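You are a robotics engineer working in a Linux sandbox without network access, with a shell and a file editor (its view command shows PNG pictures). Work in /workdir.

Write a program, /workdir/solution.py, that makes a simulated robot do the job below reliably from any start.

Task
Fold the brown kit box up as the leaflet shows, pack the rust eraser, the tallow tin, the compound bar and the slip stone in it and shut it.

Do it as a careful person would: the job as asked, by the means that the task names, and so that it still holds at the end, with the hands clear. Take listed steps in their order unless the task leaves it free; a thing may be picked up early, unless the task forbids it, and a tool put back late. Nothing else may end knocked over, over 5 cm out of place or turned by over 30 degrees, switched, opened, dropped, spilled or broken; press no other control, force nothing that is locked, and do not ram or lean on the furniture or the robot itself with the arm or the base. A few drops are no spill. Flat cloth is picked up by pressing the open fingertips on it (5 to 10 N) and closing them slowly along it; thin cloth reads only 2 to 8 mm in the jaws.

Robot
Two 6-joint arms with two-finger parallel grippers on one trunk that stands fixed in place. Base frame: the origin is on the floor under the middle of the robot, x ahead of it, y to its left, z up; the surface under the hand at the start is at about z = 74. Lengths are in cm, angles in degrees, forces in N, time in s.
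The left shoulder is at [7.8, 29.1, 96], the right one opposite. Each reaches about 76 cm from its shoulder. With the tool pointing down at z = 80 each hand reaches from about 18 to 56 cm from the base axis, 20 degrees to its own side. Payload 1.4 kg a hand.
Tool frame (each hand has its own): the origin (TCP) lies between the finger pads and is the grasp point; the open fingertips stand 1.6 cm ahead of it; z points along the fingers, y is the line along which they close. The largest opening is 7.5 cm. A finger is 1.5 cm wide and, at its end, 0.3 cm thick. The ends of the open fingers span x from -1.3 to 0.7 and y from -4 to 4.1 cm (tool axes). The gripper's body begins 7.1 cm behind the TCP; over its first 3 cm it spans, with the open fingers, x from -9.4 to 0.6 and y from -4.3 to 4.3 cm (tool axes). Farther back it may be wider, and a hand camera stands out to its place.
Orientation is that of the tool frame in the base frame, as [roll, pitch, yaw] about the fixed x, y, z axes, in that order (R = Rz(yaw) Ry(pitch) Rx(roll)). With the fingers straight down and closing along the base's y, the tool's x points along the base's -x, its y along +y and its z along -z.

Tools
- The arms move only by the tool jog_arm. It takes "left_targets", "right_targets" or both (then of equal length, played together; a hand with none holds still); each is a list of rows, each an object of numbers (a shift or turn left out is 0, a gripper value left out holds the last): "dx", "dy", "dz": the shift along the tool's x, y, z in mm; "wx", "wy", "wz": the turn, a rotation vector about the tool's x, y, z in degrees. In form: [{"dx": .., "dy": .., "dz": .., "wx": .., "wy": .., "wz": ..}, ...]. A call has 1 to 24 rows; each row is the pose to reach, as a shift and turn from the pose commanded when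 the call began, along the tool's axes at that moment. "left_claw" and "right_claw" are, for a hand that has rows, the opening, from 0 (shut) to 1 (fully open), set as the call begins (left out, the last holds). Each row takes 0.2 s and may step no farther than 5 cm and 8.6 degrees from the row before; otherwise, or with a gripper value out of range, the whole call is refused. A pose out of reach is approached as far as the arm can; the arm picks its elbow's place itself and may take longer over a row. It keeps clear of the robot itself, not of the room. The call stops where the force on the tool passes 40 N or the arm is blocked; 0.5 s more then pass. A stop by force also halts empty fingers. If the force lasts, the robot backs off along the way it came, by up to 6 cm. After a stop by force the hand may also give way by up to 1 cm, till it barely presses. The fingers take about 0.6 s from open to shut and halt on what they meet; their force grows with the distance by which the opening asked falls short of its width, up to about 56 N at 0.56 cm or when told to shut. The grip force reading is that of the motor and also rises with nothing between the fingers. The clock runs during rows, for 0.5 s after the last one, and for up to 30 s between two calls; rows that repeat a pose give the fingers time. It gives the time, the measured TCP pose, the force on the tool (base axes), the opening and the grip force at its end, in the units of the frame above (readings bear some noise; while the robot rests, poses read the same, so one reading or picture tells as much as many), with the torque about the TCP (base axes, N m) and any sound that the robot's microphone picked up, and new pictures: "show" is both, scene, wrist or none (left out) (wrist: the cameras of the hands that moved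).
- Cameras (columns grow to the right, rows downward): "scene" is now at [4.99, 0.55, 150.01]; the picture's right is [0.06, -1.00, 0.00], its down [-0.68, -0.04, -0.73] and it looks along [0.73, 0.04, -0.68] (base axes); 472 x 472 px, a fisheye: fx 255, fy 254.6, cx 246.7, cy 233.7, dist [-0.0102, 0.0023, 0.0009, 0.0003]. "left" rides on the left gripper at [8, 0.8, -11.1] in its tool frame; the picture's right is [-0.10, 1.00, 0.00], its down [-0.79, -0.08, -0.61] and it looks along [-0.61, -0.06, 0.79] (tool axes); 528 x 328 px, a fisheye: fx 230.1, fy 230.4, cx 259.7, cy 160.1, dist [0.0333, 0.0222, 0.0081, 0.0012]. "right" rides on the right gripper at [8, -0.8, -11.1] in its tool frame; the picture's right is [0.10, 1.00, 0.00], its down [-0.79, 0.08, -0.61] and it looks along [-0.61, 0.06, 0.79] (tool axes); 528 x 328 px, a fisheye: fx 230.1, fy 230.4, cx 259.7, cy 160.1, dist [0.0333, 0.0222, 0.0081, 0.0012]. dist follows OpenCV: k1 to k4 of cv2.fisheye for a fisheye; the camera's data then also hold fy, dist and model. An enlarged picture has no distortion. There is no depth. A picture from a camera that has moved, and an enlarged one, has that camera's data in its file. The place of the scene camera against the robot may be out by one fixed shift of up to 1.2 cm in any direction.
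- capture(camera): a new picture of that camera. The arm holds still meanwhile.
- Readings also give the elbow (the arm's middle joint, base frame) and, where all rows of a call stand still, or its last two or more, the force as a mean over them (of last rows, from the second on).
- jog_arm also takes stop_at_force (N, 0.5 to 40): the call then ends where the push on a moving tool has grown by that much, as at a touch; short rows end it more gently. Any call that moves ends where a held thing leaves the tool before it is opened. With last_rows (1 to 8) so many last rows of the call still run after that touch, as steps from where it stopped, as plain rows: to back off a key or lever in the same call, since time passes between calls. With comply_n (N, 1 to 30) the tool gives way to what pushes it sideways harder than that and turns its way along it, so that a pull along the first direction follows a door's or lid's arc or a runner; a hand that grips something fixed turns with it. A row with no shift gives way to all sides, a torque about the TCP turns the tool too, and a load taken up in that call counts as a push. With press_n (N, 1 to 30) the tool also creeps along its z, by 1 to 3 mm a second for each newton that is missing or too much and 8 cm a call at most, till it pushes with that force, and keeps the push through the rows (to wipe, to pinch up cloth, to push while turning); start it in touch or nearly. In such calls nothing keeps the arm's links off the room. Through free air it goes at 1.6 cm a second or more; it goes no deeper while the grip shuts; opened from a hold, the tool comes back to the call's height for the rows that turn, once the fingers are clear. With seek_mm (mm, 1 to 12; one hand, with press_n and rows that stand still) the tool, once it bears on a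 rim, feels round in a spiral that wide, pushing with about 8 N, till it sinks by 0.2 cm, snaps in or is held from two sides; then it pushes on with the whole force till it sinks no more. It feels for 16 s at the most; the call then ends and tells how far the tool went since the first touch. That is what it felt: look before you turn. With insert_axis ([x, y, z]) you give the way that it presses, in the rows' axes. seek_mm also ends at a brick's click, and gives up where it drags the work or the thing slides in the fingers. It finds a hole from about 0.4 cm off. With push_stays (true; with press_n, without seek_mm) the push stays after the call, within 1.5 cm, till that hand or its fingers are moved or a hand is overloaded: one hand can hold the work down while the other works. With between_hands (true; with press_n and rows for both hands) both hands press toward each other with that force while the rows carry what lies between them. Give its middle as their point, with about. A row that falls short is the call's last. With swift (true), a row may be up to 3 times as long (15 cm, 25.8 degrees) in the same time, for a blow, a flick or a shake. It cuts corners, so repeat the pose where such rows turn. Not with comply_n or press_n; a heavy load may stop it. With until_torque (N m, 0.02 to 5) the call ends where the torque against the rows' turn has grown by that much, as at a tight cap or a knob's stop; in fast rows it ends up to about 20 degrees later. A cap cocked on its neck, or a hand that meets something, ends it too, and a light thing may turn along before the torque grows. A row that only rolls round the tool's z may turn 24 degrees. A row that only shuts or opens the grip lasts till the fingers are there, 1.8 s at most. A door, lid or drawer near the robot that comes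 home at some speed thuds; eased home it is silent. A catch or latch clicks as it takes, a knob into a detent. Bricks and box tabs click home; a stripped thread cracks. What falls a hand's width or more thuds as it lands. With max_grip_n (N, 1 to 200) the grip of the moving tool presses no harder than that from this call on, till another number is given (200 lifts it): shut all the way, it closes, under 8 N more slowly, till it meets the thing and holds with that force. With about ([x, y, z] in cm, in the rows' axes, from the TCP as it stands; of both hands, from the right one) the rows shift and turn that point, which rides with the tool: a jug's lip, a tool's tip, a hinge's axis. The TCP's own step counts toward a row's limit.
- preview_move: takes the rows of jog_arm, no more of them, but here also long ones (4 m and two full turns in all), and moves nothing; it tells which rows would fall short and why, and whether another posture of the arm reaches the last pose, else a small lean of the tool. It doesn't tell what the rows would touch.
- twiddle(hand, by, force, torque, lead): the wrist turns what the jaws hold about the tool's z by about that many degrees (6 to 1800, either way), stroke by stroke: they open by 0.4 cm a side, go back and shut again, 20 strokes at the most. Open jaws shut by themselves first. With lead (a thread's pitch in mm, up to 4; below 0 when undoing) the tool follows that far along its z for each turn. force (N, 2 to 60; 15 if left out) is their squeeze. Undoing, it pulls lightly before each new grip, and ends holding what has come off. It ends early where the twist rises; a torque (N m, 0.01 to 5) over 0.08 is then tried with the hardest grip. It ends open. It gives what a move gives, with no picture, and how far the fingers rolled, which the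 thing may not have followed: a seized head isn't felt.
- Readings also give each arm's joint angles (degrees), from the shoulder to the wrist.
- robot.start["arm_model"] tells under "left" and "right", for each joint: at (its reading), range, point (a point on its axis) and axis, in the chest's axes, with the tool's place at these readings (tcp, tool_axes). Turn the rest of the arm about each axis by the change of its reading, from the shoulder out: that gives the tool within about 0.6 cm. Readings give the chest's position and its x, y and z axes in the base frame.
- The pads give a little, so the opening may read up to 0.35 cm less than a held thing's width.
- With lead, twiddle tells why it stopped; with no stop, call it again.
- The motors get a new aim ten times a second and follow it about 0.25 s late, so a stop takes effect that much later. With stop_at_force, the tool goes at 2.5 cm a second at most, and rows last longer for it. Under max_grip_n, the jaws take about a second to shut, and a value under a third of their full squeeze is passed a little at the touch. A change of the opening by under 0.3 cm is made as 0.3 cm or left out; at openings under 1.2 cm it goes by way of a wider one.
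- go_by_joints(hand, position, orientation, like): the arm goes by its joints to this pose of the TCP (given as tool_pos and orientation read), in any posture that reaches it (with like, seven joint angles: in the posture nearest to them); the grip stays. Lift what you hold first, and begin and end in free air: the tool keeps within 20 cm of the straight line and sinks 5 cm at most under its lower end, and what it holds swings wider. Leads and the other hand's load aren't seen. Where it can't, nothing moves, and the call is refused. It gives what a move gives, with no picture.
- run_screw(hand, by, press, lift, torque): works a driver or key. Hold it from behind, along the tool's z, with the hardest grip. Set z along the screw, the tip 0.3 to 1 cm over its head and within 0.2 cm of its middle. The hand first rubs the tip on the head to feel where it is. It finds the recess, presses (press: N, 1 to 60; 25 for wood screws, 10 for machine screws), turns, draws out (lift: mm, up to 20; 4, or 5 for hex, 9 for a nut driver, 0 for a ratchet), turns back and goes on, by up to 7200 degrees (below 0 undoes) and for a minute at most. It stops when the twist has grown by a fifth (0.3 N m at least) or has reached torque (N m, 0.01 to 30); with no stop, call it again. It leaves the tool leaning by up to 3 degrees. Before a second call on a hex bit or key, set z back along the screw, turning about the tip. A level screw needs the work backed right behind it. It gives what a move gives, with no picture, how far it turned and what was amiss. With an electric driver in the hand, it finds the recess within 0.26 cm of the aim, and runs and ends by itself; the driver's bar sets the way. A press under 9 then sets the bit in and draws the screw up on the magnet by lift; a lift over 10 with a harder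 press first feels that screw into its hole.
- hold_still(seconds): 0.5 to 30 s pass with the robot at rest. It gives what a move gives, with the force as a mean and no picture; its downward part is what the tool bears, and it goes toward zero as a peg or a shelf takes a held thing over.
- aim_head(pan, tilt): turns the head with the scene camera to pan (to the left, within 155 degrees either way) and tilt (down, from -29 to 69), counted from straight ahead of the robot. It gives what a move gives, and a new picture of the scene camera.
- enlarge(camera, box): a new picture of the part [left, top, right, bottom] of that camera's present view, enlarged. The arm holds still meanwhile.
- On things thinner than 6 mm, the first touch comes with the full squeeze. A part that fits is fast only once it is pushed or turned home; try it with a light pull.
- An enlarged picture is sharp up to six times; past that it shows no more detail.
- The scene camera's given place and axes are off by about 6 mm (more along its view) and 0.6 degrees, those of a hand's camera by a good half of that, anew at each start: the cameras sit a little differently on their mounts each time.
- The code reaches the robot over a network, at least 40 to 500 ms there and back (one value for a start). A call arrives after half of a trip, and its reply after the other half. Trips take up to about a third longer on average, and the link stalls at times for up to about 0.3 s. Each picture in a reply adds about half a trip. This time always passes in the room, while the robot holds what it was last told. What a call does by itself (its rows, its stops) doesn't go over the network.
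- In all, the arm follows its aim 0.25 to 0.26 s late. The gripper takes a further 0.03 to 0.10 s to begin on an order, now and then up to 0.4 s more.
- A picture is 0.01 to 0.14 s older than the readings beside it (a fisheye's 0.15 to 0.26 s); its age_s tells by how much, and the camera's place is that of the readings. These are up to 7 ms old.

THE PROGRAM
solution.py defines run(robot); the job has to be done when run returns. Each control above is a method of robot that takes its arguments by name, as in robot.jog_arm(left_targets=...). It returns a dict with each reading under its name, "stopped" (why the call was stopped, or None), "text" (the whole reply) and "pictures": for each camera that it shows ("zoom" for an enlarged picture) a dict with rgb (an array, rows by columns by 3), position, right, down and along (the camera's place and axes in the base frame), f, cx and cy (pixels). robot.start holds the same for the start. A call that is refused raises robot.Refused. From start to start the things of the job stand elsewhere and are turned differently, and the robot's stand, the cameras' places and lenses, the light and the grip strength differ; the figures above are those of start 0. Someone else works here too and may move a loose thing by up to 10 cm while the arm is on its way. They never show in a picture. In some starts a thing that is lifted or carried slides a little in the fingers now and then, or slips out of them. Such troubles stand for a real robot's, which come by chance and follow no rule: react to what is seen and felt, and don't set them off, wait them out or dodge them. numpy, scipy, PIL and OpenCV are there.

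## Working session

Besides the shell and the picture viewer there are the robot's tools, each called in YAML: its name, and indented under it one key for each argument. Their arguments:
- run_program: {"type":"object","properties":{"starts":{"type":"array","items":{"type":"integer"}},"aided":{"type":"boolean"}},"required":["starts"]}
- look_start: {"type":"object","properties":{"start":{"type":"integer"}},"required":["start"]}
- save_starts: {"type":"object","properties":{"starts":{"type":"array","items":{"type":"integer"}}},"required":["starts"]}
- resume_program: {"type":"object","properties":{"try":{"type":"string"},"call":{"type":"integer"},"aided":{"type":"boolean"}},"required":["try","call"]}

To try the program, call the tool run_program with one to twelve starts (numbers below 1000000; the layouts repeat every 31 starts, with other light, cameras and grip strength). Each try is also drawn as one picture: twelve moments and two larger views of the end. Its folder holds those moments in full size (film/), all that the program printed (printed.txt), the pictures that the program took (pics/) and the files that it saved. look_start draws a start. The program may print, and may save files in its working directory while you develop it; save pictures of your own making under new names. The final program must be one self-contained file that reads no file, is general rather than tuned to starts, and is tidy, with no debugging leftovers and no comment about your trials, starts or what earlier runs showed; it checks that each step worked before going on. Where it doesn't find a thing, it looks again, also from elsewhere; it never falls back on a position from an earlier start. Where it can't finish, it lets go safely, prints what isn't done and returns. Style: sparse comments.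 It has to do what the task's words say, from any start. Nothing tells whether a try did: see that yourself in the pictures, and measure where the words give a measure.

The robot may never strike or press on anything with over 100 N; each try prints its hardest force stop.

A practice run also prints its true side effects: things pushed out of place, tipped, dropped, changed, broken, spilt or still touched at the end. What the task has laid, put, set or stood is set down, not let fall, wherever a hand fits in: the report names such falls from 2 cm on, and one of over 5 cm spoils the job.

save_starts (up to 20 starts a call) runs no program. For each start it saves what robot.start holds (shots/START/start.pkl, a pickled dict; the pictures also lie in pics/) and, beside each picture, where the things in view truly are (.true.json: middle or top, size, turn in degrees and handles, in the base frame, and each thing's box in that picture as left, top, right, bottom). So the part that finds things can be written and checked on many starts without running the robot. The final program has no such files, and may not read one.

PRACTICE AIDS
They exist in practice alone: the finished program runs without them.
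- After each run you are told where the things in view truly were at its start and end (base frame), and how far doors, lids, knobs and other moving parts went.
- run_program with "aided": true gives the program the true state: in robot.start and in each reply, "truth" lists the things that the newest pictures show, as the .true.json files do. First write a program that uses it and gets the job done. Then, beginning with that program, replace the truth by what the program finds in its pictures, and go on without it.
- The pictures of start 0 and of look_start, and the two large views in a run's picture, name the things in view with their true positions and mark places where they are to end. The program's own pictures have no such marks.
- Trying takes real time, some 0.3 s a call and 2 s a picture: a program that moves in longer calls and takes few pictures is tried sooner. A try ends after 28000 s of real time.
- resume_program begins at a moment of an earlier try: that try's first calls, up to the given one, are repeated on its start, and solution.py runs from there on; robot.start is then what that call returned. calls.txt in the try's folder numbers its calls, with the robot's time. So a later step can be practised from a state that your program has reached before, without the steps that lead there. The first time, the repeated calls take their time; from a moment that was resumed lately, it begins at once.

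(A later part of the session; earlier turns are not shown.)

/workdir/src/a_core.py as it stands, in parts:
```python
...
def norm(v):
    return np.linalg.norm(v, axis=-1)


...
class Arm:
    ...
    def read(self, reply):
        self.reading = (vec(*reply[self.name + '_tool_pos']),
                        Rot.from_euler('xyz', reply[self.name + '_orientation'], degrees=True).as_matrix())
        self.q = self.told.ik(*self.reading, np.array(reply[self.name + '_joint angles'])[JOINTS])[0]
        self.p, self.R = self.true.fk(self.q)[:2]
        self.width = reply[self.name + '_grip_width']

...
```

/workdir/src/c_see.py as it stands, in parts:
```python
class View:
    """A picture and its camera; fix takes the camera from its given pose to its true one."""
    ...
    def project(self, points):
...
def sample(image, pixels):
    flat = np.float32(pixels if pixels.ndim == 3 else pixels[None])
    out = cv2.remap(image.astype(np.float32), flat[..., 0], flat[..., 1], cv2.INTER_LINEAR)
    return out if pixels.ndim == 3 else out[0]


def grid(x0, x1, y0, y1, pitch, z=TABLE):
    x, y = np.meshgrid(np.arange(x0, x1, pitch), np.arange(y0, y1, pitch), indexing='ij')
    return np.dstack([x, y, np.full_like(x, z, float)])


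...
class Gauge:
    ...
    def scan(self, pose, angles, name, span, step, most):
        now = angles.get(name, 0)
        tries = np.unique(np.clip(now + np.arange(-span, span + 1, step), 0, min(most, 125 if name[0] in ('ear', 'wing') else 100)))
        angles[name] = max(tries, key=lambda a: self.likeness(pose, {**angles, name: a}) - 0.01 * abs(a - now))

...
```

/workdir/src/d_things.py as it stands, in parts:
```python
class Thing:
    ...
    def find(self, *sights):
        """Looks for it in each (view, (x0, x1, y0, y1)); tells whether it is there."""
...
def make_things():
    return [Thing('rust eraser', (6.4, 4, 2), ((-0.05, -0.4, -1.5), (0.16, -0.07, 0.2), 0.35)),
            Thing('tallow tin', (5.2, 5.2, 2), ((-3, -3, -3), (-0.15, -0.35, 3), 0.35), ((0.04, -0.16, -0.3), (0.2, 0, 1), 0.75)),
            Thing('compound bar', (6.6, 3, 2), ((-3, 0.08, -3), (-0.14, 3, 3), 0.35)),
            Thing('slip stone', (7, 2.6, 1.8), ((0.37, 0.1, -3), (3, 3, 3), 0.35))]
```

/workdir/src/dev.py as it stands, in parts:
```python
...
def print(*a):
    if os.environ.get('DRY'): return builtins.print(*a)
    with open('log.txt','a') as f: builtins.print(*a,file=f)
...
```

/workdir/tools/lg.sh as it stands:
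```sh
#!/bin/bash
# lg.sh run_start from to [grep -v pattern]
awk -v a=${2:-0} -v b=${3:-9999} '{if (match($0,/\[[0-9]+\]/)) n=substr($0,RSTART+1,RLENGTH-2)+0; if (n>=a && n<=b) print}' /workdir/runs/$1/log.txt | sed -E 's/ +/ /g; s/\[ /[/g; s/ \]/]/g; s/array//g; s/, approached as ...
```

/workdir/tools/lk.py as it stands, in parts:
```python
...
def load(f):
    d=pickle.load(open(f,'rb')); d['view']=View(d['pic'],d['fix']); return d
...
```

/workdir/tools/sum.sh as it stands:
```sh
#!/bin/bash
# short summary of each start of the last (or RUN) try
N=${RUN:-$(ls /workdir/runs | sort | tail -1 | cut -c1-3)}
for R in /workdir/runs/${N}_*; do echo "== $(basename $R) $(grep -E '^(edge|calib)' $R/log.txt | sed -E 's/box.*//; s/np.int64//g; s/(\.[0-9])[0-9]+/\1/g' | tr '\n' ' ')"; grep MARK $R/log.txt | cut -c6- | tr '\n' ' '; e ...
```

run_program:
  starts: [12,4,6,7,8,11]
  aided: true

```text
start 12: the program ran to its end; ended at 1170 s after 556 calls; force stops 0; side effects: none; picture: runs/079_start12/film.png
truly, at the start (base frame, cm): brown kit box middle [51.8, 4.2, 74.2], turned 171.0 degrees; rust eraser middle [36.6, 40.9, 75.0], turned 73.0 degrees; brown kit box inside top [51.8, 4.0, 74.3], turned 171.0 degrees; tallow tin middle [55.4, -41.4, 75.0], turned -77.0 degrees; compound bar middle [34.0, 24.1, 75.0], turned 109.0 degrees; slip stone middle [44.2, -34.2, 74.9], turned 109.0 degrees; brown kit box right lid wing middle [37.0, -16.3, 74.2], turned to -0.0 degrees (shut 90.0, open 0.0); brown kit box right back ear middle [37.8, -4.9, 74.2], turned to -0.0 degrees (shut 90.0, open 0.0); brown kit box lid middle [48.2, -17.8, 74.2], turned to 0.1 degrees (shut 90.0, open 0.0); brown kit box back wall middle [50.0, -7.1,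 74.2], turned to -0.1 degrees (shut 90.0, open 0.0); brown kit box right side middle [39.6, 6.2, 74.2], turned to -0.0 degrees (shut 90.0, open 0.0); brown kit box lid flap middle [46.5, -28.1, 74.1], turned to -0.0 degrees (shut 90.0, open 0.0); brown kit box right front ear middle [41.4, 17.3, 74.2], turned to 0.0 degrees (shut 90.0, open 0.0); brown kit box left lid wing middle [59.3, -20.0, 74.2], turned to -0.0 degrees (shut 90.0, open 0.0); brown kit box left back ear middle [62.2, -8.9, 74.2], turned to -0.0 degrees (shut 90.0, open 0.0); brown kit box front wall middle [53.7, 15.5, 74.2], turned to 0.0 degrees (shut 90.0, open 0.0)
truly, at the end (base frame, cm): brown kit box middle [40.4, 6.1, 74.1], turned -180.0 degrees; brown kit box wall top middle [40.4, 14.4, 79.7], turned to 80.6 degrees (shut 90.0, open 0.0); brown kit box right front ear middle [33.6, 14.4, 76.9], turned to 89.6 degrees (shut 90.0, open 0.0); brown kit box front wall middle [40.4, 14.8, 76.9], turned to 89.6 degrees (shut 90.0, open 0.0); brown kit box inner wall middle [40.4, 14.1, 77.1], turned to 98.6 degrees (shut 90.0, open 0.0); brown kit box lid flap middle [40.4, 13.6, 76.7], turned to 85.6 degrees (shut 90.0, open 0.0); brown kit box right side middle [30.7, 6.1, 76.9], turned to 89.7 degrees (shut 90.0, open 0.0); brown kit box right lid wing middle [31.4, 5.7, 77.2], turned to 95.2 degrees (shut 90.0, open 0.0); brown kit box lid middle [40.4, 5.4, 79.3], turned to 94.2 degrees (shut 90.0, open 0.0); brown kit box right back ear middle [33.6, -2.2, 76.9], turned to 90.0 degrees (shut 90.0, open 0.0); brown kit box back wall middle [40.4, -2.7, 76.9], turned to 87.9 degrees (shut 90.0, open 0.0); brown kit box left lid wing middle [49.2, 5.7, 77.2], turned to 98.9 degrees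 (shut 90.0, open 0.0); brown kit box left side middle [50.0, 6.1, 76.9], turned to 89.7 degrees (shut 90.0, open 0.0); post cap middle [46.9, 70.0, 74.8], turned -90.0 degrees
truly, parts that move: brown kit box right lid wing turns from 90 (shut) to 0 (open) degrees: -0 at the start, -0 to 167.1 on the way, 95.2 at the end; brown kit box right back ear turns from 90 (shut) to 0 (open) degrees: -0 at the start, -29.1 to 168.1 on the way, 90 at the end; brown kit box lid turns from 90 (shut) to 0 (open) degrees: 0.1 at the start, -0.5 to 94.2 on the way, 94.2 at the end; brown kit box back wall turns from 90 (shut) to 0 (open) degrees: -0.1 at the start, -4.4 to 90.5 on the way, 87.9 at the end; brown kit box right side turns from 90 (shut) to 0 (open) degrees: -0 at the start, -0.1 to 147.2 on the way, 89.7 at the end; brown kit box lid flap turns from 90 (shut) to 0 (open) degrees: -0 at the start, -0.1 to 119.9 on the way, 85.6 at the end; brown kit box right front ear turns from 90 (shut) to 0 (open) degrees: 0 at the start, -29.2 to 168.5 on the way, 89.6 at the end; brown kit box left lid wing turns from 90 (shut) to 0 (open) degrees: -0 at the start, -0 to 172 on the way, 98.9 at the end

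start 4: the program ran to its end; ended at 1170 s after 593 calls; force stops 0; side effects: none; picture: runs/079_start4/film.png
truly, at the start (base frame, cm): brown kit box middle [44.6, 3.7, 74.1], turned -17.0 degrees; rust eraser middle [47.0, 43.9, 75.0], turned 30.0 degrees; brown kit box inside top [44.7, 3.9, 74.3], turned -17.0 degrees; tallow tin middle [57.3, -43.2, 75.0], turned 57.0 degrees; compound bar middle [32.5, 38.0, 75.0], turned 74.0 degrees; slip stone middle [34.4, -35.3, 74.9], turned -86.0 degrees; brown kit box left front ear middle [29.5, -3.5, 74.1], turned to -0.0 degrees (shut 90.0, open 0.0); brown kit box inner wall middle [39.5, -13.1, 74.1], turned to -0.0 degrees (shut 90.0, open 0.0); brown kit box wall top middle [40.4, -10.2, 74.1], turned to -0.0 degrees (shut 90.0, open 0.0); brown kit box front wall middle [41.3, -7.2, 74.1], turned to -0.0 degrees (shut 90.0, open 0.0); brown kit box left side middle [32.7, 7.3, 74.1], turned to 0.0 degrees (shut 90.0, open 0.0); brown kit box left back ear middle [36.0, 18.1, 74.1], turned to 0.0 degrees (shut 90.0, open 0.0); brown kit box right front ear middle [53.2, -10.7, 74.1], turned to -0.0 degrees (shut 90.0, open 0.0); brown kit box back wall middle [48.0, 14.6, 74.1], turned to -0.0 degrees (shut 90.0, open 0.0); brown kit box left lid wing middle [40.4, 28.7, 74.1], turned to 0.0 degrees (shut 90.0, open 0.0); brown kit box right side middle [56.5, 0.1, 74.1], turned to 0.0 degrees (shut 90.0, open 0.0)
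truly, at the end (base frame, cm): brown kit box middle [39.5, -6.4, 74.1], turned -1.0 degrees; rust eraser middle [34.9, -2.9, 75.3], turned -2.0 degrees; brown kit box inside top [39.5, -6.2, 74.3], turned -1.0 degrees; tallow tin middle [43.0, -9.5, 75.3], turned 70.0 degrees; compound bar middle [43.1, -3.1, 75.3], turned -1.0 degrees; slip stone middle [35.6, -9.3, 75.2], turned -1.0 degrees; brown kit box lid flap middle [40.0, 14.8, 93.0], turned to 64.0 degrees (shut 90.0, open 0.0); brown kit box left lid wing middle [30.9, 9.9, 85.9], turned to 96.3 degrees (shut 90.0, open 0.0); brown kit box wall top middle [39.3, -14.7, 79.7], turned to 80.9 degrees (shut 90.0, open 0.0); brown kit box lid middle [39.9, 11.2, 84.4], turned to 12.6 degrees (shut 90.0, open 0.0); brown kit box front wall middle [39.3, -15.1, 76.9], turned to 89.6 degrees (shut 90.0, open 0.0); brown kit box inner wall middle [39.3, -14.4, 77.0], turned to 98.3 degrees (shut 90.0, open 0.0); brown kit box right lid wing middle [48.8, 9.4, 85.9], turned to 98.8 degrees (shut 90.0, open 0.0); brown kit box left side middle [29.8, -6.2, 76.9], turned to 88.8 degrees (shut 90.0, open 0.0); brown kit box back wall middle [39.8, 4.3, 76.0], turned to 41.5 degrees (shut 90.0, open 0.0); brown kit box left back ear middle [32.9, 2.1, 77.0], turned to 90.6 degrees (shut 90.0, open 0.0)
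truly, parts that move: brown kit box left front ear turns from 90 (shut) to 0 (open) degrees: -0 at the start, -29.5 to 168.2 on the way, 89.6 at the end; brown kit box inner wall turns from 90 (shut) to 0 (open) degrees: -0 at the start, -0 to 110.4 on the way, 98.3 at the end; brown kit box wall top turns from 90 (shut) to 0 (open) degrees: -0 at the start, -0 to 98.2 on the way, 80.9 at the end; brown kit box front wall turns from 90 (shut) to 0 (open) degrees: -0 at the start, -0.1 to 90.6 on the way, 89.6 at the end; brown kit box left side turns from 90 (shut) to 0 (open) degrees: 0 at the start, -0.9 to 147.3 on the way, 88.8 at the end; brown kit box left back ear turns from 90 (shut) to 0 (open) degrees: 0 at the start, -29.4 to 168.4 on the way, 90.6 at the end; brown kit box right front ear turns from 90 (shut) to 0 (open) degrees: -0 at the start, -32.4 to 167 on the way, 89.6 at the end; brown kit box back wall turns from 90 (shut) to 0 (open) degrees: -0 at the start, -5.1 to 90.5 on the way, 41.5 at the end

start 6: the program ran to its end; ended at 1036 s after 536 calls; force stops 0; side effects: none; picture: runs/079_start6/film.png
truly, at the start (base frame, cm): brown kit box middle [40.8, -19.2, 74.1], turned -14.0 degrees; rust eraser middle [60.4, 18.7, 75.0], turned 157.0 degrees; brown kit box inside top [40.9, -19.1, 74.3], turned -14.0 degrees; tallow tin middle [32.8, -39.0, 75.2], turned 40.0 degrees; compound bar middle [45.0, 23.7, 75.0], turned -19.0 degrees; slip stone middle [36.7, -50.5, 74.9], turned 176.0 degrees; brown kit box left front ear middle [26.1, -27.1, 74.1], turned to -0.0 degrees (shut 90.0, open 0.0); brown kit box front wall middle [38.0, -30.3, 74.2], turned to 0.0 degrees (shut 90.0, open 0.0); brown kit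 box wall top middle [37.3, -33.3, 74.1], turned to -0.0 degrees (shut 90.0, open 0.0); brown kit box inner wall middle [36.5, -36.3, 74.1], turned to -0.0 degrees (shut 90.0, open 0.0); brown kit box left side middle [28.8, -16.2, 74.1], turned to 0.0 degrees (shut 90.0, open 0.0); post cap middle [36.5, 60.0, 74.8], turned -90.0 degrees; post cap middle [41.7, 60.0, 74.8], turned -90.0 degrees; post cap middle [46.9, 60.0, 74.8], turned -90.0 degrees; brown kit box right front ear middle [50.1, -33.2, 74.1], turned to -0.0 degrees (shut 90.0, open 0.0); brown kit box left back ear middle [31.6, -5.3, 74.1], turned to 0.0 degrees (shut 90.0, open 0.0)
truly, at the end (base frame, cm): brown kit box middle [40.0, -6.5, 74.1], turned 0.0 degrees; brown kit box wall top middle [40.0, -14.8, 79.7], turned to 80.8 degrees (shut 90.0, open 0.0); brown kit box front wall middle [40.0, -15.1, 76.9], turned to 89.6 degrees (shut 90.0, open 0.0); brown kit box inner wall middle [40.0, -14.4, 77.0], turned to 98.3 degrees (shut 90.0, open 0.0); brown kit box lid flap middle [40.0, -14.0, 76.7], turned to 85.4 degrees (shut 90.0, open 0.0); post cap middle [41.7, 60.0, 74.8], turned -90.0 degrees; post cap middle [46.9, 60.0, 74.8], turned -90.0 degrees; brown kit box left side middle [30.3, -6.4, 76.9], turned to 89.7 degrees (shut 90.0, open 0.0); brown kit box left lid wing middle [30.9, -6.0, 77.2], turned to 93.2 degrees (shut 90.0, open 0.0); brown kit box lid middle [40.0, -5.8, 79.3], turned to 94.4 degrees (shut 90.0, open 0.0); post cap middle [52.1, 60.0, 74.8], turned -90.0 degrees; brown kit box left back ear middle [33.3, 1.9, 76.9], turned to 89.8 degrees (shut 90.0, open 0.0); brown kit box back wall middle [40.0, 2.3, 76.9], turned to 87.9 degrees (shut 90.0, open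 0.0); brown kit box right lid wing middle [48.9, -6.1, 77.2], turned to 96.4 degrees (shut 90.0, open 0.0); brown kit box right side middle [49.7, -6.5, 76.9], turned to 89.7 degrees (shut 90.0, open 0.0); walnut rail middle [35.0, 72.0, 74.6], turned -90.0 degrees
truly, parts that move: brown kit box left front ear turns from 90 (shut) to 0 (open) degrees: -0 at the start, -27.9 to 167.2 on the way, 89.6 at the end; brown kit box front wall turns from 90 (shut) to 0 (open) degrees: 0 at the start, 0 to 90.9 on the way, 89.6 at the end; brown kit box wall top turns from 90 (shut) to 0 (open) degrees: -0 at the start, -0 to 97.8 on the way, 80.8 at the end; brown kit box inner wall turns from 90 (shut) to 0 (open) degrees: -0 at the start, -0 to 109.6 on the way, 98.3 at the end; brown kit box left side turns from 90 (shut) to 0 (open) degrees: 0 at the start, -0.9 to 146.8 on the way, 89.7 at the end; brown kit box right front ear turns from 90 (shut) to 0 (open) degrees: -0 at the start, -20.3 to 164.7 on the way, 89.6 at the end; brown kit box left back ear turns from 90 (shut) to 0 (open) degrees: 0 at the start, -27.9 to 166.6 on the way, 89.8 at the end; brown kit box right side turns from 90 (shut) to 0 (open) degrees: -0 at the start, -0 to 143.6 on the way, 89.7 at the end

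start 7: the program ran to its end; ended at 1121 s after 573 calls; force stops 0; side effects: none; picture: runs/079_start7/film.png
truly, at the start (base frame, cm): brown kit box middle [49.0, 9.5, 74.1], turned -11.0 degrees; rust eraser middle [51.5, 43.6, 75.3], turned -150.0 degrees; brown kit box inside top [49.0, 9.6, 74.3], turned -11.0 degrees; tallow tin middle [45.0, -21.5, 75.0], turned 175.0 degrees; compound bar middle [38.2, 50.7, 75.0], turned 119.0 degrees; slip stone middle [52.5, -36.4, 74.9], turned -92.0 degrees; brown kit box left back ear middle [39.1, 23.0, 74.1], turned to 0.0 degrees (shut 90.0, open 0.0); brown kit box left side middle [36.8, 11.9, 74.1], turned to 0.0 degrees (shut 90.0, open 0.0); brown kit box left front ear middle [34.6, 0.9, 74.1], turned to 0.0 degrees (shut 90.0, open 0.0); brown kit box left lid wing middle [42.4, 34.0, 74.2], turned to 0.0 degrees (shut 90.0, open 0.0); brown kit box back wall middle [51.3, 20.7, 74.1], turned to -0.0 degrees (shut 90.0, open 0.0); brown kit box inner wall middle [45.5, -7.7, 74.1], turned to 0.0 degrees (shut 90.0, open 0.0); brown kit box wall top middle [46.1, -4.8, 74.1], turned to 0.0 degrees (shut 90.0, open 0.0); brown kit box front wall middle [46.7, -1.7, 74.1], turned to -0.0 degrees (shut 90.0, open 0.0); brown kit box lid middle [53.4, 31.4, 74.1], turned to 0.0 degrees (shut 90.0, open 0.0); brown kit box right back ear middle [63.4, 18.0, 74.1], turned to 0.0 degrees (shut 90.0, open 0.0)
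truly, at the end (base frame, cm): brown kit box middle [39.2, -5.1, 74.1], turned -3.0 degrees; brown kit box wall top middle [38.7, -13.4, 79.7], turned to 81.2 degrees (shut 90.0, open 0.0); brown kit box front wall middle [38.7, -13.8, 76.9], turned to 89.6 degrees (shut 90.0, open 0.0); brown kit box inner wall middle [38.7, -13.0, 77.0], turned to 98.0 degrees (shut 90.0, open 0.0); brown kit box lid flap middle [38.8, -12.6, 76.7], turned to 85.4 degrees (shut 90.0, open 0.0); brown kit box lid middle [39.2, -4.4, 79.3], turned to 94.5 degrees (shut 90.0, open 0.0); brown kit box left side middle [29.5, -4.6, 76.9], turned to 89.7 degrees (shut 90.0, open 0.0); brown kit box left lid wing middle [30.2, -4.2, 77.2], turned to 95.2 degrees (shut 90.0, open 0.0); brown kit box left back ear middle [32.9, 3.6, 76.9], turned to 89.5 degrees (shut 90.0, open 0.0); brown kit box back wall middle [39.6, 3.7, 76.9], turned to 87.9 degrees (shut 90.0, open 0.0); brown kit box right lid wing middle [48.1, -5.1, 77.2], turned to 97.3 degrees (shut 90.0, open 0.0); brown kit box right side middle [48.8, -5.6, 76.9], turned to 89.7 degrees (shut 90.0, open 0.0)
truly, parts that move: brown kit box left back ear turns from 90 (shut) to 0 (open) degrees: 0 at the start, -29.6 to 165 on the way, 89.5 at the end; brown kit box left side turns from 90 (shut) to 0 (open) degrees: 0 at the start, -1.4 to 147.3 on the way, 89.7 at the end; brown kit box left front ear turns from 90 (shut) to 0 (open) degrees: 0 at the start, -29.7 to 166.7 on the way, 89.6 at the end; brown kit box left lid wing turns from 90 (shut) to 0 (open) degrees: 0 at the start, 0 to 168.5 on the way, 95.2 at the end; brown kit box back wall turns from 90 (shut) to 0 (open) degrees: -0 at the start, -2.7 to 90.5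 on the way, 87.9 at the end; brown kit box inner wall turns from 90 (shut) to 0 (open) degrees: 0 at the start, 0 to 108.9 on the way, 98 at the end; brown kit box wall top turns from 90 (shut) to 0 (open) degrees: 0 at the start, 0 to 97.8 on the way, 81.2 at the end; brown kit box front wall turns from 90 (shut) to 0 (open) degrees: -0 at the start, -0.1 to 90.6 on the way, 89.6 at the end

start 8: the program ran to its end; ended at 1147 s after 523 calls; force stops 0; side effects: none; picture: runs/079_start8/film.png
truly, at the start (base frame, cm): brown kit box middle [43.4, -6.2, 74.2], turned 24.0 degrees; rust eraser middle [60.2, 26.9, 75.0], turned -173.0 degrees; brown kit box inside top [43.3, -6.1, 74.3], turned 24.0 degrees; tallow tin middle [53.5, -34.8, 75.0], turned 20.0 degrees; compound bar middle [32.6, 31.6, 75.0], turned -89.0 degrees; slip stone middle [57.1, -42.0, 74.9], turned -11.0 degrees; brown kit box left side middle [32.0, -11.4, 74.2], turned to -0.0 degrees (shut 90.0, open 0.0); brown kit box lid middle [34.1, 14.1, 74.2], turned to 0.1 degrees (shut 90.0, open 0.0); brown kit box left lid wing middle [23.6, 9.7, 74.2], turned to 0.0 degrees (shut 90.0, open 0.0); brown kit box back wall middle [38.6, 4.2, 74.2], turned to -0.1 degrees (shut 90.0, open 0.0); brown kit box left front ear middle [36.7, -21.6, 74.2], turned to 0.0 degrees (shut 90.0, open 0.0); brown kit box lid flap middle [29.8, 23.6, 74.1], turned to -0.0 degrees (shut 90.0, open 0.0); brown kit box left back ear middle [27.4, -1.1, 74.2], turned to -0.0 degrees (shut 90.0, open 0.0); brown kit box right lid wing middle [44.3, 19.1, 74.2], turned to -0.0 degrees (shut 90.0, open 0.0); brown kit box right back ear middle [50.0, 9.2, 74.2], turned to -0.0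 degrees (shut 90.0, open 0.0); brown kit box front wall middle [48.1, -16.6, 74.2], turned to 0.0 degrees (shut 90.0, open 0.0)
truly, at the end (base frame, cm): brown kit box middle [39.9, -6.8, 74.1], turned -4.0 degrees; brown kit box wall top middle [39.3, -15.2, 79.7], turned to 81.2 degrees (shut 90.0, open 0.0); brown kit box left front ear middle [32.6, -14.7, 76.9], turned to 89.6 degrees (shut 90.0, open 0.0); brown kit box front wall middle [39.3, -15.5, 76.9], turned to 89.6 degrees (shut 90.0, open 0.0); brown kit box inner wall middle [39.4, -14.8, 77.0], turned to 98.0 degrees (shut 90.0, open 0.0); brown kit box lid flap middle [39.4, -14.3, 76.7], turned to 85.4 degrees (shut 90.0, open 0.0); brown kit box left side middle [30.3, -6.1, 76.9], turned to 89.7 degrees (shut 90.0, open 0.0); brown kit box lid middle [40.0, -6.1, 79.3], turned to 94.4 degrees (shut 90.0, open 0.0); brown kit box left lid wing middle [31.0, -5.8, 77.2], turned to 96.6 degrees (shut 90.0, open 0.0); brown kit box left back ear middle [33.8, 2.0, 76.9], turned to 89.9 degrees (shut 90.0, open 0.0); brown kit box right lid wing middle [48.8, -7.0, 77.2], turned to 98.6 degrees (shut 90.0, open 0.0); brown kit box back wall middle [40.6, 1.9, 76.9], turned to 87.9 degrees (shut 90.0, open 0.0); brown kit box right side middle [49.6, -7.5, 76.9], turned to 89.7 degrees (shut 90.0, open 0.0)
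truly, parts that move: brown kit box left side turns from 90 (shut) to 0 (open) degrees: -0 at the start, -0.3 to 156.6 on the way, 89.7 at the end; brown kit box lid turns from 90 (shut) to 0 (open) degrees: 0.1 at the start, -0.5 to 94.4 on the way, 94.4 at the end; brown kit box left lid wing turns from 90 (shut) to 0 (open) degrees: 0 at the start, 0 to 168.7 on the way, 96.6 at the end; brown kit box back wall turns from 90 (shut) to 0 (open) degrees: -0.1 at the start, -3.1 to 90.5 on the way, 87.9 at the end; brown kit box left front ear turns from 90 (shut) to 0 (open) degrees: 0 at the start, -63.7 to 166.8 on the way, 89.6 at the end; brown kit box lid flap turns from 90 (shut) to 0 (open) degrees: -0 at the start, -0 to 120.5 on the way, 85.4 at the end; brown kit box left back ear turns from 90 (shut) to 0 (open) degrees: -0 at the start, -63.7 to 169.3 on the way, 89.9 at the end; brown kit box right lid wing turns from 90 (shut) to 0 (open) degrees: -0 at the start, -0 to 172 on the way, 98.6 at the end

start 11: the program ran to its end; ended at 1587 s after 679 calls; force stops 0; side effects: none; picture: runs/079_start11/film.png
truly, at the start (base frame, cm): brown kit box middle [48.6, 3.5, 74.1], turned 12.0 degrees; rust eraser middle [50.3, 44.3, 75.0], turned 180.0 degrees; brown kit box inside top [48.5, 3.7, 74.3], turned 12.0 degrees; tallow tin middle [58.6, -23.8, 75.0], turned 178.0 degrees; compound bar middle [41.9, 39.5, 75.2], turned -100.0 degrees; slip stone middle [60.9, -41.3, 74.9], turned 165.0 degrees; brown kit box left back ear middle [34.0, 11.8, 74.1], turned to 0.0 degrees (shut 90.0, open 0.0); brown kit box left lid wing middle [32.6, 23.2, 74.2], turned to 0.0 degrees (shut 90.0, open 0.0); brown kit box left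 side middle [36.5, 0.8, 74.1], turned to 0.0 degrees (shut 90.0, open 0.0); brown kit box back wall middle [46.1, 14.7, 74.1], turned to -0.0 degrees (shut 90.0, open 0.0); brown kit box lid middle [43.8, 25.3, 74.2], turned to 0.0 degrees (shut 90.0, open 0.0); brown kit box lid flap middle [41.5, 35.5, 74.1], turned to -0.0 degrees (shut 90.0, open 0.0); brown kit box left front ear middle [38.9, -10.1, 74.1], turned to -0.0 degrees (shut 90.0, open 0.0); brown kit box right lid wing middle [54.8, 28.1, 74.2], turned to 0.0 degrees (shut 90.0, open 0.0); brown kit box right back ear middle [58.3, 17.2, 74.1], turned to 0.0 degrees (shut 90.0, open 0.0); brown kit box front wall middle [51.0, -7.6, 74.1], turned to -0.0 degrees (shut 90.0, open 0.0)
truly, at the end (base frame, cm): brown kit box middle [40.4, -6.4, 74.1], turned -13.0 degrees; brown kit box wall top middle [38.5, -14.5, 79.7], turned to 80.6 degrees (shut 90.0, open 0.0); brown kit box front wall middle [38.5, -14.8, 76.9], turned to 89.6 degrees (shut 90.0, open 0.0); brown kit box inner wall middle [38.6, -14.1, 77.1], turned to 98.5 degrees (shut 90.0, open 0.0); brown kit box lid flap middle [38.7, -13.7, 76.8], turned to 85.9 degrees (shut 90.0, open 0.0); brown kit box lid middle [40.5, -5.7, 79.4], turned to 93.9 degrees (shut 90.0, open 0.0); brown kit box left back ear middle [35.6, 3.2, 76.9], turned to 90.7 degrees (shut 90.0, open 0.0); brown kit box left side middle [30.9, -4.2, 76.9], turned to 89.7 degrees (shut 90.0, open 0.0); brown kit box left lid wing middle [31.7, -4.0, 77.2], turned to 96.3 degrees (shut 90.0, open 0.0); brown kit box right lid wing middle [49.2, -7.9, 77.2], turned to 97.8 degrees (shut 90.0, open 0.0); brown kit box right side middle [49.8, -8.5, 76.9], turned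 to 89.6 degrees (shut 90.0, open 0.0); brown kit box back wall middle [42.3, 2.2, 76.9], turned to 87.9 degrees (shut 90.0, open 0.0)
truly, parts that move: brown kit box left back ear turns from 90 (shut) to 0 (open) degrees: 0 at the start, -70.3 to 168.3 on the way, 90.7 at the end; brown kit box left lid wing turns from 90 (shut) to 0 (open) degrees: 0 at the start, 0 to 168 on the way, 96.3 at the end; brown kit box left side turns from 90 (shut) to 0 (open) degrees: 0 at the start, -2.4 to 158.5 on the way, 89.7 at the end; brown kit box back wall turns from 90 (shut) to 0 (open) degrees: -0 at the start, -3.3 to 90.5 on the way, 87.9 at the end; brown kit box lid turns from 90 (shut) to 0 (open) degrees: 0 at the start, -1 to 93.9 on the way, 93.9 at the end; brown kit box lid flap turns from 90 (shut) to 0 (open) degrees: -0 at the start, -0.1 to 121.6 on the way, 85.9 at the end; brown kit box left front ear turns from 90 (shut) to 0 (open) degrees: -0 at the start, -70.3 to 169.6 on the way, 89.6 at the end; brown kit box right lid wing turns from 90 (shut) to 0 (open) degrees: 0 at the start, 0 to 170.6 on the way, 97.8 at the end
```

```bash
cd /workdir && tools/sum.sh 9 | grep -v "held thing"; n=$(grep "MARK raised" runs/079_start4/log.txt | awk '{print $3}'); tools/lg.sh 079_start4 $n 9999 | cut -c1-170 | head -50
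```

```text
== 079_start11 edge 32.0 leaflet 70.0  calibration [(5), (7)] calibration [(6), (6)] 
room 61 ready 88 far 130 sides 190 ears 325 prefront 351 front 392 creased 444 back 463 flap 580 raised 594 packed 649 
  SOUND 384 click, click
The box is folded, packed and shut.
== 079_start12 edge 26.5 leaflet 69.5  calibration [(7), (7)] calibration [(7), (7)] 
room 39 ready 70 far 111 sides 177 ears 253 prefront 267 front 316 creased 356 back 375 flap 449 raised 463 packed 526 
  SOUND 308 click, click
The box is folded, packed and shut.
== 079_start4 edge 28.0 leaflet 73.0  calibration [(7), (7)] calibration [(7), (6)] 
room 28 ready 60 far 103 sides 156 ears 232 prefront 246 front 289 creased 329 back 348 flap 423 raised 437 
  SOUND 281 click, click
Stopped: the rust eraser could not be set aside. Not done: packing, shutting the lid.
== 079_start6 edge 27.0 leaflet 68.0  calibration [(7), (7)] calibration [(7), (6)] 
room 50 ready 77 far 122 sides 175 ears 251 prefront 265 front 306 creased 346 back 365 flap 438 raised 452 packed 506 
  SOUND 298 click, click
The box is folded, packed and shut.
== 079_start7 edge 27.0 leaflet 75.0  calibration [(7), (7)] calibration [(7), (7)] 
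room 39 ready 73 far 118 sides 168 ears 245 prefront 259 front 302 creased 382 back 401 flap 474 raised 488 packed 543 
  SOUND 294 click, click
The box is folded, packed and shut.
== 079_start8 edge 28.0 leaflet 67.0  calibration [(7), (7)] calibration [(7), (5)] 
room 28 ready 53 far 97 sides 149 ears 246 prefront 260 front 303 creased 331 back 350 flap 425 raised 439 packed 493 
  SOUND 295 click, click
The box is folded, packed and shut.
[437] look (39.8 -5.9 -2) q=0.98 back=43: lid 13, back 43 | 39.6 -6.0 -2 
MARK raised 437
 eraser [3.6 55 1] 28 tin [19 -36.6 1] 59 bar [-8.6 43.7 1] 76 stone [-4.2 -29.5 0.9] -84
[442] look (39.8 -5.9 -2) q=0.98 : | 39.6 -6.0 -2 
[451] look (39.8 -5.9 -2) q=0.98 : | 39.6 -6.0 -2 
[456] look (39.8 -5.9 -2) q=0.98 : | 39.6 -6.0 -2 
[463] above r at [3.8 -2.9 8.3] off [-0.1 0 0] F [0.4 -0 -0.4] w 5.11
[465] down r at [3.7 -3 0.1] off [-0.3 -0.1 -0.2] F [0.2 -0 -4.1] w 5.11
[468] look (39.7 -6.3 -2) q=0.98 : | 39.5 -6.4 -1 
[476] above l at [4 3 9.3] off [0.1 -0.1 1] F [0.1 -0.4 -3.1] w 2.92
[478] down l at [3.9 3.2 0.6] off [-0.1 0.3 0.3] F [0 -0.5 -5.6] w 2.92
[481] look (39.7 -6.3 -2) q=0.98 : | 39.5 -6.4 -1 
[488] above r at [-4 -3 8.3] off [-0.1 -0.1 -0] F [-0.2 0.1 -0.1] w 2.54
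[490] down r at [-3.9 -3 0.4] off [0.1 -0.2 0.1] F [-0.3 0.3 -4.8] w 2.54
 eraser [7.7 62.7 1] 28 tin [3.6 -3 1.3] 71 bar [3.5 3.4 1.3] 0 stone [-3.8 -3 1.2] 0
[496] look (39.7 -6.3 -2) q=0.98 : | 39.5 -6.4 -1 
[503] above l at [-4.1 3.1 8.1] off [-0.2 0 -0.2] F [0.1 -0.2 0.9] w 3.78
[505] down l at [-4 3.3 0.2] off [-0.3 0.3 -0.1] F [0 -0.4 -4] w 3.78
 eraser [-4.7 3.4 1.3] -1 tin [3.6 -3 1.3] 71 bar [3.5 3.4 1.3] 0 stone [-3.8 -3 1.2] 0
[511] look (39.7 -6.3 -2) q=0.98 : | 39.5 -6.4 -1 
[515] look (39.7 -6.3 -2) q=0.98 : | 39.5 -6.4 -1 
[523] look (39.7 -6.3 -2) q=0.98 : | 39.5 -6.4 -1 
[531] look (39.7 -6.3 -2) q=0.98 : | 39.5 -6.4 -1 
[539] look (39.7 -6.3 -2) q=0.98 : | 39.5 -6.4 -1 
[547] look (39.7 -6.3 -2) q=0.98 : | 39.5 -6.4 -1 
[555] look (39.7 -6.3 -2) q=0.98 : | 39.5 -6.4 -1 
[563] look (39.7 -6.3 -2) q=0.98 : | 39.5 -6.4 -1 
[571] look (39.7 -6.3 -2) q=0.98 : | 39.5 -6.4 -1 
[579] look (39.7 -6.3 -2) q=0.98 : | 39.5 -6.4 -1 
[587] look (39.7 -6.3 -2) q=0.98 : | 39.5 -6.4 -1 
Stopped: the rust eraser could not be set aside. Not done: packing, shutting the lid.
```

```bash
cd /workdir && sed -n '438,456p;505,525p' runs/079_start4/calls.txt | tr '\n' ';'; echo; ls runs/079_start4/pics | tail -60 | tr '\n' ' '
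```

```text
438 888.6 s jog_arm;439 888.8 s enlarge;440 889.1 s enlarge;441 892.4 s jog_arm;442 892.6 s enlarge;443 895.8 s jog_arm;444 896.0 s capture;445 897.9 s jog_arm;446 900.1 s jog_arm;447 904.0 s jog_arm;448 905.5 s jog_arm;449 907.6 s jog_arm;450 909.7 s jog_arm;451 909.9 s enlarge;452 913.2 s jog_arm;453 913.4 s enlarge;454 913.7 s enlarge;455 916.5 s jog_arm;456 916.8 s enlarge;505 1027.8 s jog_arm;506 1030.7 s jog_arm;507 1035.9 s jog_arm;508 1036.1 s enlarge;509 1036.4 s enlarge;510 1039.7 s jog_arm;511 1039.9 s enlarge;512 1043.2 s jog_arm;513 1043.4 s capture;514 1046.3 s jog_arm;515 1046.5 s enlarge;516 1049.7 s jog_arm;517 1049.9 s enlarge;518 1050.2 s enlarge;519 1053.1 s jog_arm;520 1055.8 s jog_arm;521 1056.0 s capture;522 1058.9 s jog_arm;523 1059.1 s enlarge;524 1062.2 s jog_arm;525 1062.5 s enlarge;
581_zoom.json 581_zoom.png 582_zoom.json 582_zoom.png 585_right.json 585_right.png 587_zoom.json 587_zoom.png 589_zoom.json 589_zoom.png 590_zoom.json 590_zoom.png 593_right.json 593_right.png 595_zoom.json 595_zoom.png 598_zoom.json 598_zoom.png 599_zoom.json 599_zoom.png 602_right.json 602_right.png 604_zoom.json 604_zoom.png 606_zoom.json 606_zoom.png 607_zoom.json 607_zoom.png 610_right.json 610_right.png 612_zoom.json 612_zoom.png 614_zoom.json 614_zoom.png 615_zoom.json 615_zoom.png 618_right.json 618_right.png 620_zoom.json 620_zoom.png 622_zoom.json 622_zoom.png 623_zoom.json 623_zoom.png 626_right.json 626_right.png 628_zoom.json 628_zoom.png 630_zoom.json 630_zoom.png 631_zoom.json 631_zoom.png 634_right.json 634_right.png 637_zoom.json 637_zoom.png 639_zoom.json 639_zoom.png 640_zoom.json 640_zoom.png 
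```

```bash
cd /workdir && ls runs/079_start4/pics/*.png | sed 's/.*\///' | tail -75 | head -45 | tr '\n' ' '; python3 - <<'E'
from PIL import Image
import glob
fs=sorted(glob.glob('/workdir/runs/079_start4/pics/*.png'))
sel=[f for f in fs if f.split('/')[-1][:3] in ('630','631','634')]
ims=[Image.open(f) for f in sel]
W=sum(i.width for i in ims);H=max(i.height for i in ims)
o=Image.new('RGB',(W,H));x=0
for i in ims:o.paste(i,(x,0));x+=i.width
o.save('/tmp/a.png');print(o.size)
E
```

```text
393_scene.png 398_left.png 406_left.png 416_zoom.png 420_scene.png 425_left.png 434_left.png 444_zoom.png 448_scene.png 453_left.png 457_left.png 466_zoom.png 474_scene.png 476_scene.png 481_zoom.png 483_zoom.png 484_zoom.png 487_zoom.png 489_left.png 496_zoom.png 498_zoom.png 499_zoom.png 501_zoom.png 503_right.png 514_zoom.png 516_left.png 527_zoom.png 529_right.png 540_zoom.png 541_zoom.png 543_zoom.png 545_left.png 555_zoom.png 556_zoom.png 558_zoom.png 561_right.png 563_zoom.png 565_zoom.png 566_zoom.png 569_right.png 571_zoom.png 573_zoom.png 574_zoom.png 577_right.png 579_zoom.png (1472, 472)
```

View /tmp/a.png

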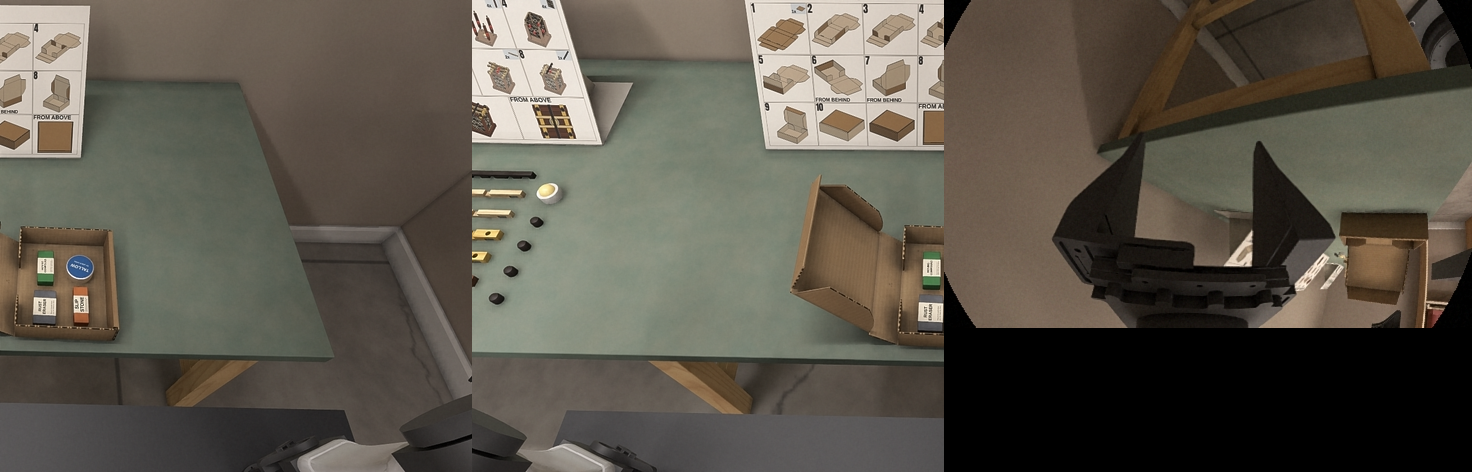

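```bash
cd /workdir && ls tools; cat > tools/rep.py <<'E'
# helpers to replay pictures of a run
import json,pickle,glob,sys,os,builtins
import numpy as np
from PIL import Image
os.environ['DRY']='1'
exec(''.join(open(f).read() for f in sorted(glob.glob('/workdir/src/[a-y]_*.py')))+open('/workdir/src/dev.py').read())
def pic(run,name):
    f=glob.glob('/workdir/runs/%s/pics/%s*.png'%(run,name))[0]
    d=json.load(open(f[:-3]+'json')); d['rgb']=np.array(Image.open(f).convert('RGB')); return d
def state(run,mark):
    return pickle.load(open(glob.glob('/workdir/runs/%s/mark_%s_*.pkl'%(run,mark))[0],'rb'))
E
cat > /tmp/t.py <<'E'
exec(open('/workdir/tools/rep.py').read())
run='079_start4'; S=state(run,'raised')
for a,b in (('555','556'),('630','631')):
  for t in make_things():
    for n,band in ((a,(-64,0)),(b,(0,58))):
        v=View(pic(run,n),S['fix']); ok=t.find((v,(S['edge'],82,*band)))
        print(n,t.name,ok,round(t.score,2),t.place,t.yaw)
E
python3 /tmp/t.py
```

```text
cam.py
clear.py
crop.py
dry.py
fr.sh
gt.py
kin.py
lg.sh
lib.py
lib2.py
lk.py
log.sh
logs.sh
mk.py
mk.sh
mont.py
off.py
ov.py
parts.py
sh.sh
sub.py
sum.sh
tab.py
555 rust eraser True 0.39 [ 52.  -60.8  74. ] 129
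556 rust eraser False 0.14 [ 52.  -60.8  74. ] 129
555 tallow tin True 0.85 [43.4 -9.3 74. ] -21
556 tallow tin False 0.71 [43.4 -9.3 74. ] -21
555 compound bar True 0.75 [43.6 -2.9 74. ] -3
556 compound bar False 0.16 [43.6 -2.9 74. ] -3
555 slip stone True 0.87 [36.  -9.2 74. ] -3
556 slip stone False 0.17 [36.  -9.2 74. ] -3
630 rust eraser True 0.35 [ 53.  -61.5  74. ] 45
631 rust eraser False 0.16 [ 53.  -61.5  74. ] 45
630 tallow tin True 0.86 [43.4 -9.3 74. ] -21
631 tallow tin False 0.71 [43.4 -9.3 74. ] -21
630 compound bar True 0.75 [43.6 -2.9 74. ] -3
631 compound bar False 0.17 [43.6 -2.9 74. ] -3
630 slip stone True 0.86 [36.  -9.2 74. ] -3
631 slip stone False 0.16 [36.  -9.2 74. ] -3
```

```bash
cd /workdir && cat > /tmp/t.py <<'E'
exec(open('/workdir/tools/rep.py').read())
run='079_start4'; S=state(run,'raised')
t=make_things()[0]; low,high,_=t.looks[0]
outs=[]
for n in ('555','556'):
    v=View(pic(run,n),S['fix'])
    print(n,t.scan(v,low,high,33,37,-5,-1,0.1,np.arange(-9,10,3)))
    P=grid(28,42,-9,4,0.05,76.3)[::-1,::-1]; px=v.project(P)
    rgb=sample(v.rgb,px); col=np.dstack([v.hue,v.light]); own=sample(((col>low)&(col<high)).all(-1),px)
    white = sample((norm(v.hue - (0.1, -0.04)) < 0.085) & (v.light > -0.05),px)
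    ground = sample((norm(v.hue) < 0.055) & (v.light < 0.3) | (norm(v.hue - (0.26, 0.19)) < 0.08),px)
    outs+=[rgb,np.dstack([own,white,ground])*255]
    for p in ((37.4,-2.7),(32.8,-2.7),(35,-1.5),(35,-4)):
        print(p,np.round(sample(col,v.project(np.array([[*p,76.3]])))*100))
Image.fromarray(np.uint8(np.hstack(outs))).save('/tmp/a.png')
E
python3 /tmp/t.py
```

```text
555 (0.6187624335289001, array([35.6, -2.6, 74. ]), np.int64(-6))
(37.4, -2.7) [[  7. -15.  -3.]]
(32.8, -2.7) [[  5. -15. -16.]]
(35, -1.5) [[10. -3. 64.]]
(35, -4) [[11. -3. 65.]]
556 (0.6380898952484131, array([35.5, -2.7, 74. ]), np.int64(-3))
(37.4, -2.7) [[  7. -15. -31.]]
(32.8, -2.7) [[  6. -15. -43.]]
(35, -1.5) [[10. -3. 34.]]
(35, -4) [[11. -2. 38.]]
```

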